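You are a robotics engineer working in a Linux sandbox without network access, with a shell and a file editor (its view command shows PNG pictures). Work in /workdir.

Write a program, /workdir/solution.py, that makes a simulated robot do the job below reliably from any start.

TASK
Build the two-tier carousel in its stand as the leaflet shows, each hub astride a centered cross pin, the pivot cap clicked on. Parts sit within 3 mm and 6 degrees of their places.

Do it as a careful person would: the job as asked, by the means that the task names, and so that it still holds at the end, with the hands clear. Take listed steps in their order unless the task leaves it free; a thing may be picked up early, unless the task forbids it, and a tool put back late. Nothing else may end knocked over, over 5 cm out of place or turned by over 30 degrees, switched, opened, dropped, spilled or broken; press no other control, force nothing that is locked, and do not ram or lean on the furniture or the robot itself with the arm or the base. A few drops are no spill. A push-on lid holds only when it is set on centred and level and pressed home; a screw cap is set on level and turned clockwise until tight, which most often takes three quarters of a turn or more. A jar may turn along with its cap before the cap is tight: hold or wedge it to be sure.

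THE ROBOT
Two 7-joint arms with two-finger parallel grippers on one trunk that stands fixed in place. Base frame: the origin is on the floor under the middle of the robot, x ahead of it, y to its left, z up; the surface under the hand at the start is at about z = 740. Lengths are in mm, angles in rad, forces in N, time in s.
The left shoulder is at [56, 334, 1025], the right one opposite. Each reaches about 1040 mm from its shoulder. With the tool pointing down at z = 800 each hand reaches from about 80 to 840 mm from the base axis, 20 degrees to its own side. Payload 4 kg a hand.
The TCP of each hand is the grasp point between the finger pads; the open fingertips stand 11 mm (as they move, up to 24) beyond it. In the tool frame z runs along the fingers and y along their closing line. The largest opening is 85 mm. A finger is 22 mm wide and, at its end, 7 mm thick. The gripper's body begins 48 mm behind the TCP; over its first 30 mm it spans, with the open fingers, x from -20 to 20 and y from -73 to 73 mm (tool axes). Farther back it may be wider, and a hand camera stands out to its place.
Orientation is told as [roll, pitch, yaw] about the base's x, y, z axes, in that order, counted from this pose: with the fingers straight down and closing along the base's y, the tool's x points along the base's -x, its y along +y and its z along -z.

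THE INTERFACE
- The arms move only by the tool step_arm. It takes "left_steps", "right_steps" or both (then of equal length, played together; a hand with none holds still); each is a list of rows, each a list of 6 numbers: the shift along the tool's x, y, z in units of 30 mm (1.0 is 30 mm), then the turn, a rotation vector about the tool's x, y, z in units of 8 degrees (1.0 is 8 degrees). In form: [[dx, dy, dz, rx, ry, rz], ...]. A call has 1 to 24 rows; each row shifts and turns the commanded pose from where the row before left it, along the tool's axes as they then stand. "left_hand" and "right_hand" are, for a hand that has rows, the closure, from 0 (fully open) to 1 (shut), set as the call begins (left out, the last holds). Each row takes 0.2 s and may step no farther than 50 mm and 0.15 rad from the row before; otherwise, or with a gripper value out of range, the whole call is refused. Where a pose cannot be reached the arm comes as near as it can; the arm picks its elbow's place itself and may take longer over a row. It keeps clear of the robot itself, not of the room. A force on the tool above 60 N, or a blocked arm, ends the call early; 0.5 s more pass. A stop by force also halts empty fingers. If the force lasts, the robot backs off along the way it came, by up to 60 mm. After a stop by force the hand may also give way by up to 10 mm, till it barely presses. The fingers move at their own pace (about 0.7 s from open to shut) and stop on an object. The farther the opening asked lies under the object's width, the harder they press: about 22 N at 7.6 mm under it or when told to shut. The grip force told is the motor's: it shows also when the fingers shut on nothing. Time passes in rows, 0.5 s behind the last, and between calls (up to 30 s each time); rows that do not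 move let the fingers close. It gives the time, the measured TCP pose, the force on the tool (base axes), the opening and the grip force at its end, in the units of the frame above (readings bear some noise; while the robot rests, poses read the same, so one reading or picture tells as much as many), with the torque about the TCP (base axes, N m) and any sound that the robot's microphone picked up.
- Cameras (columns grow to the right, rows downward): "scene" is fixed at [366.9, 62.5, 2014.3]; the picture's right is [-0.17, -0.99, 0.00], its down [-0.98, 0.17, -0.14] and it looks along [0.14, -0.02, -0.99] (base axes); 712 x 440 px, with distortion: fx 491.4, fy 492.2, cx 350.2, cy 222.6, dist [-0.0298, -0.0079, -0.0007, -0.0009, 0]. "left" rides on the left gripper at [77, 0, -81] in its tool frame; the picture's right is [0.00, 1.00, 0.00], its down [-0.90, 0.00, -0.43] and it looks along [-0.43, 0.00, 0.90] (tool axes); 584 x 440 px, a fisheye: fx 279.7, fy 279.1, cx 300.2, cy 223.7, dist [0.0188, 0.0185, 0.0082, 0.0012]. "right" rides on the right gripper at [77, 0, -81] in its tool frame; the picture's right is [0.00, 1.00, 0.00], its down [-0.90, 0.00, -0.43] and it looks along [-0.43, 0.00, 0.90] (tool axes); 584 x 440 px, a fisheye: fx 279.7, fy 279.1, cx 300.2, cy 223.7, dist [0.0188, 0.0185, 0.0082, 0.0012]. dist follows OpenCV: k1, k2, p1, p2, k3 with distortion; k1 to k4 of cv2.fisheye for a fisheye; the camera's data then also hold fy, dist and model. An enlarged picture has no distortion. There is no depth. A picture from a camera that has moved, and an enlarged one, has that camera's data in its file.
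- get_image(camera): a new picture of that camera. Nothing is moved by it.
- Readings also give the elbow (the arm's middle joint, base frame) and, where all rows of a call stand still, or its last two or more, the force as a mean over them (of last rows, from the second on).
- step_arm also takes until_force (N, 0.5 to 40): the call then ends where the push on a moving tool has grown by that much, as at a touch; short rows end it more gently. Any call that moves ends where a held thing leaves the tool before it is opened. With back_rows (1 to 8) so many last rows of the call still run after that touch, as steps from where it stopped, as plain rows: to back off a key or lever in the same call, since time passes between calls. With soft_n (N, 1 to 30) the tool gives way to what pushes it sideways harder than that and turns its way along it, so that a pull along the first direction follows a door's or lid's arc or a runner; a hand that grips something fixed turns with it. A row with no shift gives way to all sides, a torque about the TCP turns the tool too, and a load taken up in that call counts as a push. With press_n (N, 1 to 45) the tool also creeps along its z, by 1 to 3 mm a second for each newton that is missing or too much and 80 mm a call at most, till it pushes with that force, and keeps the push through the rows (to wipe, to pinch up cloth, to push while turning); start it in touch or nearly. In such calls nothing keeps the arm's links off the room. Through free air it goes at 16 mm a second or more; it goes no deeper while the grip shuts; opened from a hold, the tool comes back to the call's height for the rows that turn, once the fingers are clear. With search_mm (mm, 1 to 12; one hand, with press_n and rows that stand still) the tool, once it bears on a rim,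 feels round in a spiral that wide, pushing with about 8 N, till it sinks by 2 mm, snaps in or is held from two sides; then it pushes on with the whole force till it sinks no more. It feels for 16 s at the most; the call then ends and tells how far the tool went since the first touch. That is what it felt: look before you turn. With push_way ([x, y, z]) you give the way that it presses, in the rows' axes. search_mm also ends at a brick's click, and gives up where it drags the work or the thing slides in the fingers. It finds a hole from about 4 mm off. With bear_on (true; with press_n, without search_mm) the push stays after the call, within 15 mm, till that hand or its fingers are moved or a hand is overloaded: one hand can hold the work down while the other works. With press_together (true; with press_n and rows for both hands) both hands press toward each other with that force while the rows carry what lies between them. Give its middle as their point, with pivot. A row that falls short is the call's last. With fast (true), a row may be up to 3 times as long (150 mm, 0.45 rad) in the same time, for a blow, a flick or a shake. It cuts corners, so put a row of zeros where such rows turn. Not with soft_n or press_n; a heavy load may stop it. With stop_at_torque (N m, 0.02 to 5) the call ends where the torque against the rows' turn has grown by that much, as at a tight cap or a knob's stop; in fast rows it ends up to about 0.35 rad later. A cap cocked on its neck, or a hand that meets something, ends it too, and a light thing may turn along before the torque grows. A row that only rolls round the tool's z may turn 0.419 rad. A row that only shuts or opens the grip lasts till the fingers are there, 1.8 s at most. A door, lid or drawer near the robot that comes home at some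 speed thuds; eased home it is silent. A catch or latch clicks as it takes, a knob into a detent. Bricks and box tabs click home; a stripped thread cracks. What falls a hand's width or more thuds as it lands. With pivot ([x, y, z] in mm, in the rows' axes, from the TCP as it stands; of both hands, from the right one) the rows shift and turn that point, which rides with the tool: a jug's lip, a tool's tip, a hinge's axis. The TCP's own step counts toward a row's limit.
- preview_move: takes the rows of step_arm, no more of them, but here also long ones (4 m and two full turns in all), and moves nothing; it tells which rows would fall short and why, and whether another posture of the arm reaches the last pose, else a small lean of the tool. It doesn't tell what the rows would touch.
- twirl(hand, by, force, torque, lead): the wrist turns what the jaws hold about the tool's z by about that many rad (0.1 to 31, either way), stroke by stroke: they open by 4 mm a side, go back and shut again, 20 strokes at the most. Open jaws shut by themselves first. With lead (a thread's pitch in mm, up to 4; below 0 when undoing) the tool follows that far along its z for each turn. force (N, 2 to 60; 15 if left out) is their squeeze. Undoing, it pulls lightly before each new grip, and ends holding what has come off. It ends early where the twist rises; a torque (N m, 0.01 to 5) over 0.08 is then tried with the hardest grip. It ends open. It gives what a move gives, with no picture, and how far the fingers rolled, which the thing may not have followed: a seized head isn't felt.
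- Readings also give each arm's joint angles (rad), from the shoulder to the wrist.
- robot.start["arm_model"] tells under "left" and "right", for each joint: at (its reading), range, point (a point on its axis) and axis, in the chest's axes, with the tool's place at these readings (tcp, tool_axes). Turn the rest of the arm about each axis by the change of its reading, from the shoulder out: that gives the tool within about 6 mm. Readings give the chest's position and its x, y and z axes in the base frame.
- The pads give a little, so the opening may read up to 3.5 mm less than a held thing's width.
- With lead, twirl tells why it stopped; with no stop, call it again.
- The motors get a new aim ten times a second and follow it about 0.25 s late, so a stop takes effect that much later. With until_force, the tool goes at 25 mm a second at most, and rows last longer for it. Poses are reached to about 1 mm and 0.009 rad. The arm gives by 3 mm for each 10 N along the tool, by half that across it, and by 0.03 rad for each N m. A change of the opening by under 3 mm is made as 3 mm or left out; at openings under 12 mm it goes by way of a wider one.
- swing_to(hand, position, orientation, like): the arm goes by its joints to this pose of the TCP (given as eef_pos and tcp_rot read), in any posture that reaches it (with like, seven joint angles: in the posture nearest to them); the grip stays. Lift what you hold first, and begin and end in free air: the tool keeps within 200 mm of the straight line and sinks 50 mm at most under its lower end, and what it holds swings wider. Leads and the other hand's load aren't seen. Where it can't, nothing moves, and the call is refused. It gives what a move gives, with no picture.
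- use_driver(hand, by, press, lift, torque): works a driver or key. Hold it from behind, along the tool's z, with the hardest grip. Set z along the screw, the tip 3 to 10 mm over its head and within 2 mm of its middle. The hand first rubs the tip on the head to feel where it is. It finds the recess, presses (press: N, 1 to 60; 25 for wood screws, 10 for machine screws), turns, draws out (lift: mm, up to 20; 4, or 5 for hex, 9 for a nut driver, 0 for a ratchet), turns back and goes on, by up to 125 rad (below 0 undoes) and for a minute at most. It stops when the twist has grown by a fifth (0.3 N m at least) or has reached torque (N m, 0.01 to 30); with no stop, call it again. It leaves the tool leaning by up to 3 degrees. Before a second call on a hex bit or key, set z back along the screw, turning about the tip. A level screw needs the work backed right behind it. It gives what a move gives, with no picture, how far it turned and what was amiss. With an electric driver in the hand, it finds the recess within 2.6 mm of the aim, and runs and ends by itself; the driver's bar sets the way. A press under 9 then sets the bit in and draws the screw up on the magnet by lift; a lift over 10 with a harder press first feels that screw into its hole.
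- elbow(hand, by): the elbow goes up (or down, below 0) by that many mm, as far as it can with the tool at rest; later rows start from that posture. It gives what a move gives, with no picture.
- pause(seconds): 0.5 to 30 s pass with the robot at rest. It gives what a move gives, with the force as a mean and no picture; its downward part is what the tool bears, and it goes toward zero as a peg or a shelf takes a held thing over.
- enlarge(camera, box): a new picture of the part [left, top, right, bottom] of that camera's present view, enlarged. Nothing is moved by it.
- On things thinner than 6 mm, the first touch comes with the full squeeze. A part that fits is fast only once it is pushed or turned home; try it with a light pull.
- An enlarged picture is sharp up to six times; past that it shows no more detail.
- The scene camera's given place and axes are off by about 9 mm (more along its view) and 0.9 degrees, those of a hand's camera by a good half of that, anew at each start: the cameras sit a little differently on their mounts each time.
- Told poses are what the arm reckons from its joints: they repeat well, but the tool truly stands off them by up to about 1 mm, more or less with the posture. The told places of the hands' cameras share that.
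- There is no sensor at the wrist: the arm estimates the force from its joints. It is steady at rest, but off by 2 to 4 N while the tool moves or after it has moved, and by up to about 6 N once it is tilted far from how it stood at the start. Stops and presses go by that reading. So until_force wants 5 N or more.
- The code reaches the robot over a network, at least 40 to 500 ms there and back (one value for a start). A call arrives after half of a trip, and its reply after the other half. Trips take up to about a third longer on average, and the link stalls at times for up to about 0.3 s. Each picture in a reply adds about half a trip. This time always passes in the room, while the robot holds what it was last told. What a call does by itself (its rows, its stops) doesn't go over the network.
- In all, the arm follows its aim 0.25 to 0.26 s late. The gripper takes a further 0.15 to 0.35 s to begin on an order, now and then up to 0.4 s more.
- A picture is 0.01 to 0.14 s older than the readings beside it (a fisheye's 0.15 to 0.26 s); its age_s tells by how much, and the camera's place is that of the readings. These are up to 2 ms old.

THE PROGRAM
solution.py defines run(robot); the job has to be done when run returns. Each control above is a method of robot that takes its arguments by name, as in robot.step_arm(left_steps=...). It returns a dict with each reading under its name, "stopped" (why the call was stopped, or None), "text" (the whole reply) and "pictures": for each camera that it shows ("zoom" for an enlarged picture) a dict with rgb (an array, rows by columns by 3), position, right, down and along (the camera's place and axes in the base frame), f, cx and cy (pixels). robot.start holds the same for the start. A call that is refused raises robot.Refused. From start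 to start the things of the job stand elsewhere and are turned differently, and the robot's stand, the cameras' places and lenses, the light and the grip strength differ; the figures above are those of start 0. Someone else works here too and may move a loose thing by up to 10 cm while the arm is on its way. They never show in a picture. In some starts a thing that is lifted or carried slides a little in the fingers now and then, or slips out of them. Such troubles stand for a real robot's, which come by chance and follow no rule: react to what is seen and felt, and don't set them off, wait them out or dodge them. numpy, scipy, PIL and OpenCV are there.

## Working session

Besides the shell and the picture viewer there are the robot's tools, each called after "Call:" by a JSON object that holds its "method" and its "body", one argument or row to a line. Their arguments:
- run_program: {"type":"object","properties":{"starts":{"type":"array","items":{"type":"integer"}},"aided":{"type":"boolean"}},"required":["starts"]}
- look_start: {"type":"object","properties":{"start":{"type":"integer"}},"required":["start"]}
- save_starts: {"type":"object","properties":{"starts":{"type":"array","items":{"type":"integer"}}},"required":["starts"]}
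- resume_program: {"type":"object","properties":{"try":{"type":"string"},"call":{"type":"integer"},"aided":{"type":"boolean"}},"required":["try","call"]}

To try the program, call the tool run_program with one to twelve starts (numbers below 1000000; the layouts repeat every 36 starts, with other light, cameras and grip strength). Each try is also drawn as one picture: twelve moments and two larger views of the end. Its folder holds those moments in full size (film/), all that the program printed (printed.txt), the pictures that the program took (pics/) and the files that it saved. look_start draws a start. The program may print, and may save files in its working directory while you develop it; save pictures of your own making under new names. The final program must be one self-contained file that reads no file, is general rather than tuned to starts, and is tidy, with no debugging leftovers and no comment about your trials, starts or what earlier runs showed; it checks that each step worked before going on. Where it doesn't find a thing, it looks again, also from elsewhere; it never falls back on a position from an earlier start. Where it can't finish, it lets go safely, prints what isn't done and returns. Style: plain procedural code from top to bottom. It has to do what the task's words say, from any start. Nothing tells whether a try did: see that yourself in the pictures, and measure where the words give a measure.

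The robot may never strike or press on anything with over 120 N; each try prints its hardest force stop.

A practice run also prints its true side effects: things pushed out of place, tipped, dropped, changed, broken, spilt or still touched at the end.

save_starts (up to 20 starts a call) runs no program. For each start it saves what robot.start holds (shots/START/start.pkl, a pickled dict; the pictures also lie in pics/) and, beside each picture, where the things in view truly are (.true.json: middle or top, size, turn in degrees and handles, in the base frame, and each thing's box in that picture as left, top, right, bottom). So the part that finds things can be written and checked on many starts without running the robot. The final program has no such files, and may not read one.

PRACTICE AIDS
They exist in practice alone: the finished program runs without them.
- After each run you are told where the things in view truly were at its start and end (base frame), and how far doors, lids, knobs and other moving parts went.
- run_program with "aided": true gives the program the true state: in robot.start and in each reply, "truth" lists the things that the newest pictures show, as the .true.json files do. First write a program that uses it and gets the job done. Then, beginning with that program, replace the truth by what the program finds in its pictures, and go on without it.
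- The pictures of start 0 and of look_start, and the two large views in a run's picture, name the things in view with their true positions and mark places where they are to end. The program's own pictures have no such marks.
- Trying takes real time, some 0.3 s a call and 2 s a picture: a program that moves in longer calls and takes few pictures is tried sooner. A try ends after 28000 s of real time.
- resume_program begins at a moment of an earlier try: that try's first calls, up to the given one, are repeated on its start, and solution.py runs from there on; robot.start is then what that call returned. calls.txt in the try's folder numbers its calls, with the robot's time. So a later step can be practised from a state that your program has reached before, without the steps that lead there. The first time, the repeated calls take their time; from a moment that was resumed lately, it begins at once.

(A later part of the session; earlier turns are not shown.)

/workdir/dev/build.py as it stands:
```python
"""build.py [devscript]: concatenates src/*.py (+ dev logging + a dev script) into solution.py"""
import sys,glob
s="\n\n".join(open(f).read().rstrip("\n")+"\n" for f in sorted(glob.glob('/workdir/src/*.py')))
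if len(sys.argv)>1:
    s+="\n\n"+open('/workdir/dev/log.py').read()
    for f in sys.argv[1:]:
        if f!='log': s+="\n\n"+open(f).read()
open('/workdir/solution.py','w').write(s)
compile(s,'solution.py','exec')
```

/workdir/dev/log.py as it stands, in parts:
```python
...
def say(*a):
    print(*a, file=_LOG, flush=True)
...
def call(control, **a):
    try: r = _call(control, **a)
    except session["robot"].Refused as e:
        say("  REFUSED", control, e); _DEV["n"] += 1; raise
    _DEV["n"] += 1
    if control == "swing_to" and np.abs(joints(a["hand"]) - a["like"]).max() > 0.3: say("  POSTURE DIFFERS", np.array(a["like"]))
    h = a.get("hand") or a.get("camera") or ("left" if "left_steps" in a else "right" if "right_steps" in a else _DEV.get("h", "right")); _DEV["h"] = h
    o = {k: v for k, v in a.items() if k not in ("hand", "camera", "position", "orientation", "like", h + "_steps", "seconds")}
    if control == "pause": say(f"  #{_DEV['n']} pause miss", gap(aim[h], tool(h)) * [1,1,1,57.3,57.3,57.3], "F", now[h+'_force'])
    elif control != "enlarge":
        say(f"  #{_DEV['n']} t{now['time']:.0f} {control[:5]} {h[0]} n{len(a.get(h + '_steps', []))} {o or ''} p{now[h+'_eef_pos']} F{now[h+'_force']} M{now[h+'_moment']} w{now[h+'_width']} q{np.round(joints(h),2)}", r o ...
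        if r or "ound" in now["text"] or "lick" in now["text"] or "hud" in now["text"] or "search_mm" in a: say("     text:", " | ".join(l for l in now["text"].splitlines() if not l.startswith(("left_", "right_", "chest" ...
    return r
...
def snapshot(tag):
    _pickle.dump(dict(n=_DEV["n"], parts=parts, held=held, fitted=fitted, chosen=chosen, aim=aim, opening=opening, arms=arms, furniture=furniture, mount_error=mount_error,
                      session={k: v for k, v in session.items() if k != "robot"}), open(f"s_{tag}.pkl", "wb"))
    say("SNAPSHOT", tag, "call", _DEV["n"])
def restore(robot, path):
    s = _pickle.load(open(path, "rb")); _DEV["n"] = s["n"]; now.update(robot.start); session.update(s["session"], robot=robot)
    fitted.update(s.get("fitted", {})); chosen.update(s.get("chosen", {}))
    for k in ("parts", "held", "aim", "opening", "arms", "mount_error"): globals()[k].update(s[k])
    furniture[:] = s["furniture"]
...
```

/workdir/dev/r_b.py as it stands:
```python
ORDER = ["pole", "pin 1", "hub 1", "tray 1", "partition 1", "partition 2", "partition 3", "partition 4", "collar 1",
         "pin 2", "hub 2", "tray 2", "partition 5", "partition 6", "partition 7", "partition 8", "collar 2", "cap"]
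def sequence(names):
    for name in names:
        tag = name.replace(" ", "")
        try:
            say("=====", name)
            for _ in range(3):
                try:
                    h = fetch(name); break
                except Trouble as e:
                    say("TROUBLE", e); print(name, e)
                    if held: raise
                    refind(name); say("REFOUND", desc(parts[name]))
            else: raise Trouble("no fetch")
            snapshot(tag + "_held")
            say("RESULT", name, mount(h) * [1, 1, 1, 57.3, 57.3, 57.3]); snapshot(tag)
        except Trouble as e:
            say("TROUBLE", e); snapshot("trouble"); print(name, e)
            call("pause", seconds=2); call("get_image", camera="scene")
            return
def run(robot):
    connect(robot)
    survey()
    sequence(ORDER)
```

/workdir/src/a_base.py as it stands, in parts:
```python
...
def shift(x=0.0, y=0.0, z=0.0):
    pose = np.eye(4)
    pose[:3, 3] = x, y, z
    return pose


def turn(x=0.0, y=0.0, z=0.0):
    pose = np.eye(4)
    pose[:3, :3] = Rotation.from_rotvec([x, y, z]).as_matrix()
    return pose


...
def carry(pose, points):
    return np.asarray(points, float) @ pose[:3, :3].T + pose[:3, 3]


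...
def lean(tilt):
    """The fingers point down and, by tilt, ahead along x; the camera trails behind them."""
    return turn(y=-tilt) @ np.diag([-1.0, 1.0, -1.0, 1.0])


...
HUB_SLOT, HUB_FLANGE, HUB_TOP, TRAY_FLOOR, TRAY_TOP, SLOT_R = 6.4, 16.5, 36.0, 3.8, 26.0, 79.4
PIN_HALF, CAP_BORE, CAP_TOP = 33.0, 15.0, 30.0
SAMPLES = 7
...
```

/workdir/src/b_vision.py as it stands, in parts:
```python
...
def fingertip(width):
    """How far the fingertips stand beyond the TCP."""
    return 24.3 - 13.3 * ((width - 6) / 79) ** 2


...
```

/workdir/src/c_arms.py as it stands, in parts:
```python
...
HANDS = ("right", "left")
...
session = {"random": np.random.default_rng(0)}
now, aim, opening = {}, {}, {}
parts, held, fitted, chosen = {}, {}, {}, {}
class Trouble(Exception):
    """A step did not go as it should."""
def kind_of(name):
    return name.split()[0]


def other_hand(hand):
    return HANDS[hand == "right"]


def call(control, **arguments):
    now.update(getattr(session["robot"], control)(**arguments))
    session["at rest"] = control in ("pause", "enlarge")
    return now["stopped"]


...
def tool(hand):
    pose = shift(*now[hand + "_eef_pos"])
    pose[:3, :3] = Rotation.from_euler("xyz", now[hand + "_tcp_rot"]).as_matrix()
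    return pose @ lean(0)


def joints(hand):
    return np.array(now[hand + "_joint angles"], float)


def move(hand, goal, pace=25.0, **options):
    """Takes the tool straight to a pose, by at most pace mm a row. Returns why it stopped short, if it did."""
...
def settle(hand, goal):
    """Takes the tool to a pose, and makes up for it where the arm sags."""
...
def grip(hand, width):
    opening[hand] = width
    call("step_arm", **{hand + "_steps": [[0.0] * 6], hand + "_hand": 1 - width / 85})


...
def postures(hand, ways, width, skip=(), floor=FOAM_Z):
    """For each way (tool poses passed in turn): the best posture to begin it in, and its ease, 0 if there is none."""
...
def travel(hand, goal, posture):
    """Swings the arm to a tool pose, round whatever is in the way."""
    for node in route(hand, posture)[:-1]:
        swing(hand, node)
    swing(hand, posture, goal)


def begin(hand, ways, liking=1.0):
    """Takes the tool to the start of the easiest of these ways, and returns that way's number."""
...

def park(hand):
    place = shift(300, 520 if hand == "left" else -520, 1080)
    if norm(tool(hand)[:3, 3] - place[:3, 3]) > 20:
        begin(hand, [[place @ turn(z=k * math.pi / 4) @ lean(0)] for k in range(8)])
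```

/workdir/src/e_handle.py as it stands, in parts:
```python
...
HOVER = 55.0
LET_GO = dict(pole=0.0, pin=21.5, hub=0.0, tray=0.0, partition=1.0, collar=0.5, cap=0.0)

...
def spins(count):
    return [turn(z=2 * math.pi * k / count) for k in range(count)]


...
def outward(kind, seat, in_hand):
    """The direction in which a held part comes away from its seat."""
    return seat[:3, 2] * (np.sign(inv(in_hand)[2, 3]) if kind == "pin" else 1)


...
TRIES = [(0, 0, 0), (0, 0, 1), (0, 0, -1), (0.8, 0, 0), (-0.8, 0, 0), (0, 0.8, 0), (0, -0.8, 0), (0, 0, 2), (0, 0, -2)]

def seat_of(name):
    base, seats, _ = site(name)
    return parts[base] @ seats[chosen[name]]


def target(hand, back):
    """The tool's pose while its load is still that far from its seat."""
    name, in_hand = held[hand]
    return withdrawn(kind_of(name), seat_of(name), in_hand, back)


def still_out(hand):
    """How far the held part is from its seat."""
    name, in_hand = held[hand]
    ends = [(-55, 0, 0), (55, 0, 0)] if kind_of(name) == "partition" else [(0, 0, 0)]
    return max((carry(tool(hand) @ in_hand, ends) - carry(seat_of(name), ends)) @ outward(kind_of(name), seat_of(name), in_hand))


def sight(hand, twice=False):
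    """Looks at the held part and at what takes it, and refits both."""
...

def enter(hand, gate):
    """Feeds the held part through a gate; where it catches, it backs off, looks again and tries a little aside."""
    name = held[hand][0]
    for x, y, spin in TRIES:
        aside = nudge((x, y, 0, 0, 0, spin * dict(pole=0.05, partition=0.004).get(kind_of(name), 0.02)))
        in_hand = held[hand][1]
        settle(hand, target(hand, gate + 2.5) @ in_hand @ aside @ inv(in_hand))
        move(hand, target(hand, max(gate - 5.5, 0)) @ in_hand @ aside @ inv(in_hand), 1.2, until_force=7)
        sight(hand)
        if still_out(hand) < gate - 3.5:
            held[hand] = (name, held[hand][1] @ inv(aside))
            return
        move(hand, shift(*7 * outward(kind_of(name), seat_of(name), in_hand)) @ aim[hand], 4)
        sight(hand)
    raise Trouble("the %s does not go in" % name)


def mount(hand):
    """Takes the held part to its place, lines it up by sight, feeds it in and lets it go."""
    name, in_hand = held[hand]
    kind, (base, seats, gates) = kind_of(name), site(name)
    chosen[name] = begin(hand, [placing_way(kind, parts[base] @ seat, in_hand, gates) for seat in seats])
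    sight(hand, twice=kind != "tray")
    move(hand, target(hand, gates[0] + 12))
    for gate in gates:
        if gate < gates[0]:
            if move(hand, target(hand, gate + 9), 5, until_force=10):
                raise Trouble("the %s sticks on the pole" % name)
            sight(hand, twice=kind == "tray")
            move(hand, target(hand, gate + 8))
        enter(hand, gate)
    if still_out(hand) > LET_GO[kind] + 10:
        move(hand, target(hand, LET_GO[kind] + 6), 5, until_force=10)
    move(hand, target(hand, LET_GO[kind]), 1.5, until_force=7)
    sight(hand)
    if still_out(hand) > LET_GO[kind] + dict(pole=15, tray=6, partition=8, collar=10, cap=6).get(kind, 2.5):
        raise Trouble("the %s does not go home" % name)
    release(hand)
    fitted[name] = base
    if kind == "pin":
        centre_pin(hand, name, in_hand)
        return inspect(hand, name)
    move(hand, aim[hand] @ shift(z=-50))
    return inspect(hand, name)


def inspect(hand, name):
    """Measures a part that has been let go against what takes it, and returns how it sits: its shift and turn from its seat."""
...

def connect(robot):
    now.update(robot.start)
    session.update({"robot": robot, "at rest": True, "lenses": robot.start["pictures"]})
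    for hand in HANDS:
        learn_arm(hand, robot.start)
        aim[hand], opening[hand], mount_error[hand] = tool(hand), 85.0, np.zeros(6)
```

```bash
cd /workdir; python3 - <<'EOF'
p='src/c_arms.py'; s=open(p).read()
s=s.replace('''def park(hand):''','''def handier(ways, liking=1.0):
    """The hand that follows one of these ways most easily. The other one is taken out of its way."""
    hand = max(HANDS, key=lambda hand: np.max(postures(hand, ways, opening[hand])[1] * liking))
    park(other_hand(hand))
    return hand


def park(hand):''')
open(p,'w').write(s)
p='src/e_handle.py'; s=open(p).read()
s=s.replace("LET_GO = dict(pole=0.0, pin=21.5, hub=0.0, tray=0.0, partition=1.0, collar=0.5, cap=0.0)","LET_GO = dict(pole=0.0, pin=21.5, hub=0.0, tray=0.0, partition=1.0, collar=0.5, cap=3.0)")
old=s[s.index("TRIES = "):s.index("def seat_of")]
s=s.replace(old,'''TRIES = [(0, 0, 0), (1, 0, 0), (-1, 0, 0), (0, 0, 1), (0, 0, -1), (0, 0.8, 0), (0, -0.8, 0), (2, 0, 0), (-2, 0, 0), (0, 0, 2), (0, 0, -2)]


''')
old=s[s.index("def enter("):s.index("def mount(")]
s=s.replace(old,'''def enter(hand, gate):
    """Feeds the held part through a gate; where it catches, it backs off, looks again and tries a little aside."""
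    name = held[hand][0]
    kind = kind_of(name)
    for ahead, across, spin in sorted(TRIES, key=lambda step: kind == "pole" and any(step[:2])):
        in_hand = held[hand][1]
        closing = in_hand[1, :3]
        aside = shift(*ahead * np.cross(closing, (0, 0, 1)) + across * closing) @ turn(z=spin * dict(pole=0.05, partition=0.004).get(kind, 0.02))
        settle(hand, target(hand, gate + 2.5) @ in_hand @ aside @ inv(in_hand))
        move(hand, target(hand, max(gate - 5.5, 0)) @ in_hand @ aside @ inv(in_hand), 1.2, until_force=7)
        sight(hand)
        if still_out(hand) < gate - 3.5:
            held[hand] = (name, held[hand][1] @ inv(aside))
            return
        move(hand, shift(*7 * outward(kind, seat_of(name), in_hand)) @ aim[hand], 4)
        sight(hand)
    raise Trouble("the %s does not go in" % name)


''')
s=s.replace('''def connect(robot):''','''def press_cap():
    """Presses the cap straight down with shut fingers, harder each time, till it clicks."""
    top = shift(*carry(parts["cap"], (0, 0, CAP_TOP + 35)))
    choices = list(product(spins(12), (0.0, 0.12, 0.25)))
    ways = [[top @ spin @ lean(tilt) @ shift(z=-fingertip(6))] for spin, tilt in choices]
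    liking = np.array([1 - 2 * tilt for _, tilt in choices])
    hand = handier(ways, liking)
    above = ways[begin(hand, ways, liking)][0]
    grip(hand, 0)
    for force in (15, 25, 35, 45):
        move(hand, shift(z=-32) @ above, 8)
        call("step_arm", **{hand + "_steps": [[0.0] * 6] * 8}, press_n=force, push_way=(-above[2, :3]).tolist())
        aim[hand] = tool(hand)
        clicked = "click" in now["text"]
        move(hand, shift(z=-20) @ above)
        if clicked:
            return
    raise Trouble("the cap does not click on")


def connect(robot):''')
open(p,'w').write(s)
p='dev/log.py'; s=open(p).read()
s=s.replace('or "search_mm" in a:','or "search_mm" in a or "press_n" in a:')
open(p,'w').write(s)
EOF
cat > dev/r_x.py <<'EOF'
def run(robot):
    restore(robot, "/workdir/runs/016_start2/s_cap.pkl")
    hand = "right"; before = aim[hand]; q = joints(hand)
    try: press_cap()
    except Trouble as e: say(e)
    say({k: v for k, v in now.items() if k not in ("pictures", "arm_model", "text")})
    grip(hand, 47); travel(hand, before, q)
    say("RESULT", inspect(hand, "cap"))
EOF
python3 dev/build.py dev/r_x.py; tail -3 runs/016_start2/calls.txt
```

```text
1066 1483.8 s pause
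1067 1483.9 s enlarge
1068 1485.1 s step_arm
```

Call:
{"method": "resume_program", "body": {
  "try": "016_start2",
  "call": 1068
}}

```text
start 2: the program ran to its end; ended at 1527 s after 25 calls; force stops 0; side effects: none; picture: runs/017_start2/film.png
truly, at the start (base frame, mm): carousel stand middle [364.0, -95.0, 768.0], turned -41.0 degrees; carousel pole middle [671.0, -375.0, 781.0], turned -5.0 degrees; cross pin middle [545.0, -542.0, 775.0], turned -95.0 degrees; tray hub middle [597.0, -250.0, 778.0], turned -95.0 degrees; carousel tray middle [335.0, 274.0, 753.0], turned 125.0 degrees; tray partition middle [615.0, 336.0, 771.0], turned 0.0 degrees; tray partition middle [615.0, 300.0, 771.0], turned 0.0 degrees; tray partition middle [615.0, 264.0, 771.0], turned 0.0 degrees; tray partition middle [615.0, 228.0, 771.0], turned 0.0 degrees; retaining collar middle [584.0, -397.0, 769.0], turned -95.0 degrees; cross pin middle [585.0, -546.0, 775.0], turned -95.0 degrees; tray hub middle [590.0, -323.0, 778.0], turned -95.0 degrees; carousel tray middle [340.0, -408.0, 753.0], turned -91.0 degrees; tray partition middle [615.0, 192.0, 771.0], turned 0.0 degrees; tray partition middle [615.0, 156.0, 771.0], turned 0.0 degrees; tray partition middle [615.0, 120.0, 771.0], turned 0.0 degrees
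truly, at the end (base frame, mm): carousel stand middle [364.0, -95.0, 768.0], turned -41.0 degrees; carousel pole middle [364.0, -95.0, 913.0], turned 49.0 degrees; carousel tray middle [365.0, -95.0, 860.0], turned 139.0 degrees; tray partition middle [314.0, -155.0, 876.0], turned -131.0 degrees; tray hub middle [365.0, -95.0, 989.0], turned 139.0 degrees; carousel tray middle [365.0, -95.0, 1000.0], turned 139.0 degrees; tray partition middle [424.0, -147.0, 1016.0], turned -41.0 degrees; tray partition middle [305.0, -43.0, 1016.0], turned -41.0 degrees; tray partition middle [417.0, -35.0, 1016.0], turned 49.0 degrees; tray partition middle [312.0, -156.0, 1016.0], turned 49.0 degrees; retaining collar middle [365.0, -95.0, 1050.0], turned -52.0 degrees; pivot cap middle [365.0, -95.0, 1076.0], turned -36.0 degrees
```

```bash
cd /workdir; sed -E 's/ q\[[^]]*\]//; s/ +/ /g' runs/017_start2/log.txt | grep -v " pause " | cut -c1-330 | head -40
```

```text
 #1069 t1493 swing r n0 p[373.5, -114.9, 1165.6] F[-3.5, -0.8, -1.5] M[0.19, -0.33, -0.32] w47.4 
 #1070 t1496 swing r n0 p[365.3, -95.2, 1151.8] F[-1.2, 1.3, 0.1] M[-0.17, -0.19, 0.11] w47.4 
 #1071 t1497 step_ r n1 {'right_hand': 1.0} p[365.1, -95.3, 1151.9] F[-0.9, 1.0, 0.2] M[-0.15, -0.16, 0.11] w0.0 
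 #1072 t1499 step_ r n4 p[364.9, -95.2, 1119.5] F[-2.1, 0.0, -0.9] M[0.15, -0.37, 0.18] w0.0 
 #1073 t1501 step_ r n8 {'press_n': 15, 'push_way': [-0.0, -0.0, 1.0]} p[365.5, -95.5, 1115.8] F[-0.5, 0.9, 14.8] M[0.02, -0.08, 0.14] w0.0 
 text: right joints allow a turn about the tool's z of: [2.443, -3.84]
 #1074 t1502 step_ r n1 p[364.6, -95.8, 1123.3] F[-1.4, 0.8, -0.4] M[0.01, -0.2, -0.04] w0.0 
 #1075 t1503 step_ r n2 p[365.0, -95.3, 1115.9] F[0.3, -0.6, 8.6] M[0.25, 0.0, 0.08] w0.0 
 #1076 t1505 step_ r n8 {'press_n': 25, 'push_way': [-0.0, -0.0, 1.0]} p[365.2, -94.6, 1114.5] F[-1.3, -0.3, 23.8] M[0.19, -0.3, 0.04] w0.0 
 text: right joints allow a turn about the tool's z of: [2.443, -3.84] | heard: snap
 #1077 t1506 step_ r n1 p[364.4, -96.3, 1117.7] F[-0.6, 0.1, 0.4] M[0.16, -0.12, -0.09] w0.0 
 #1078 t1507 step_ r n2 p[364.6, -95.9, 1114.7] F[-1.6, 0.0, 14.6] M[0.13, -0.21, 0.03] w0.0 
 #1079 t1509 step_ r n8 {'press_n': 35, 'push_way': [-0.0, -0.0, 1.0]} p[365.1, -94.5, 1114.3] F[-1.8, 0.1, 35.7] M[0.16, -0.2, -0.05] w0.0 
 text: right joints allow a turn about the tool's z of: [2.443, -3.84]
 #1080 t1510 step_ r n1 p[364.3, -96.5, 1114.7] F[-0.6, 1.7, 7.4] M[0.03, -0.04, -0.01] w0.0 
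 #1081 t1511 step_ r n2 p[364.6, -95.9, 1114.8] F[-2.0, 0.8, 25.5] M[0.06, -0.17, 0.05] w0.0 
 #1082 t1514 step_ r n8 {'press_n': 45, 'push_way': [-0.0, -0.0, 1.0]} p[365.6, -95.2, 1114.5] F[-1.5, 0.1, 44.4] M[0.02, -0.08, 0.06] w0.0 
 text: right joints allow a turn about the tool's z of: [2.443, -3.84]
 #1083 t1514 step_ r n1 p[364.3, -97.1, 1114.7] F[0.2, 0.4, 15.1] M[0.24, -0.01, 0.08] w0.0 
the cap does not click on
{'stopped': None, 'time': 1514.4, 'left_eef_pos': [299.8, 520.2, 1080.0], 'left_tcp_rot': [0.0, -0.003, -0.003], 'left_force': [-0.1, -1.3, -1.3], 'left_moment': [0.22, 0.01, -0.03], 'left_width': 20.8, 'left_grasp_force': 0.0, 'left_joint angles': [-0.426, -0.017, 0.246, 1.766, 0.002, 1.388, -2.466], 'left_elbow': [53.2, 333.0,
 #1084 t1516 step_ r n1 {'right_hand': 0.44705882352941173} p[364.3, -97.6, 1114.4] F[-0.7, -0.1, -0.3] M[0.09, -0.08, 0.1] w47.4 
 #1085 t1519 swing r n0 p[383.9, -121.6, 1166.0] F[-2.6, -0.4, 0.0] M[0.05, -0.22, -0.1] w47.4 
 #1086 t1521 swing r n0 p[368.2, -136.1, 1132.1] F[-3.2, -3.5, 0.0] M[0.4, -0.11, -0.17] w47.4 
 #1087 t1522 step_ r n2 p[337.9, -138.3, 1132.4] F[-3.5, -2.3, 0.3] M[0.48, -0.07, -0.3] w47.4 
 #1090 t1525 step_ r n3 p[398.8, -132.8, 1132.0] F[-2.2, -3.3, -0.5] M[0.27, 0.03, -0.07] w47.4 
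 #1093 t1527 step_ r n2 p[368.2, -135.2, 1132.4] F[-1.6, -1.4, 1.2] M[0.18, -0.04, -0.11] w47.4 
 fit1 pole v[1089, 1092] s=0.00 d=[-0. 0. -0. -0. 0. 0.] [365.23 -93.77 795.35] rpy [ 0.08 -0.18 49.57] 0.1s
 fit2 cap v[1089, 1092] s=0.64 d=[ 0.06 0.16 -1.29 0.06 -0.09 -0. ] [ 364.88 -95.15 1061.21] rpy [-0.03 -0.37 94.75] 0.4s
RESULT [-0.48 0.13 1.86 0. -0. 0. ]
```

```bash
cd /workdir; python3 - <<'EOF'
p='src/a_base.py'; s=open(p).read()
s=s.replace("33.0, 15.0, 30.0","33.0, 14.0, 30.0")
open(p,'w').write(s)
p='src/e_handle.py'; s=open(p).read()
s=s.replace("cap=3.0)","cap=2.0)")
old=s[s.index("    for force in (15, 25"):s.index('    raise Trouble("the cap does not click on")')]
s=s.replace(old,'''    for force in (25, 35, 45):
        move(hand, shift(z=-31) @ above, 8, until_force=8)
        call("step_arm", **{hand + "_steps": [[0.0] * 6] * 8}, press_n=force, push_way=(-above[2, :3]).tolist())
        move(hand, shift(z=40) @ aim[hand])
        aim[hand] = tool(hand)
        if session["snapped"]:
            return
''')
s=s.replace('''"at rest": True, "lenses"''','''"at rest": True, "snapped": False, "lenses"''')
open(p,'w').write(s)
p='src/c_arms.py'; s=open(p).read()
s=s.replace('''    return now["stopped"]
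''','''    session["snapped"] |= "cap" in chosen and any(sound in now["text"] for sound in ("snap", "click"))
    return now["stopped"]
''')
open(p,'w').write(s)
p='dev/log.py'; s=open(p).read()
s=s.replace('''if r or "ound" in now["text"] or "lick" in now["text"] or "hud" in now["text"] or "search_mm" in a or "press_n" in a: say("     text:", " | ".join(l for l in now["text"].splitlines() if not l.startswith(("left_", "right_", "chest", "time"))))''','''pass
    extra = [l for l in now["text"].splitlines() if not l.startswith(("left_", "right_", "chest", "time", "stopped in row", "left joints", "right joints"))]
    if extra and control not in ("enlarge", "get_image"): say("     text:", " | ".join(extra))''')
s=s.replace('session.update(s["session"], robot=robot)','session.setdefault("snapped", False); session.update(s["session"], robot=robot)')
open(p,'w').write(s)
p='dev/r_b.py'; s=open(p).read()
s=s.replace('''; snapshot(tag)
''','''; snapshot(tag)
            if name == "cap": press_cap(); say("CAP ON"); print("all done")
''')
open(p,'w').write(s)
EOF
python3 dev/build.py dev/r_b.py; python3 -c "import ast;ast.parse(open('solution.py').read())"
```

```text
(no output)
```

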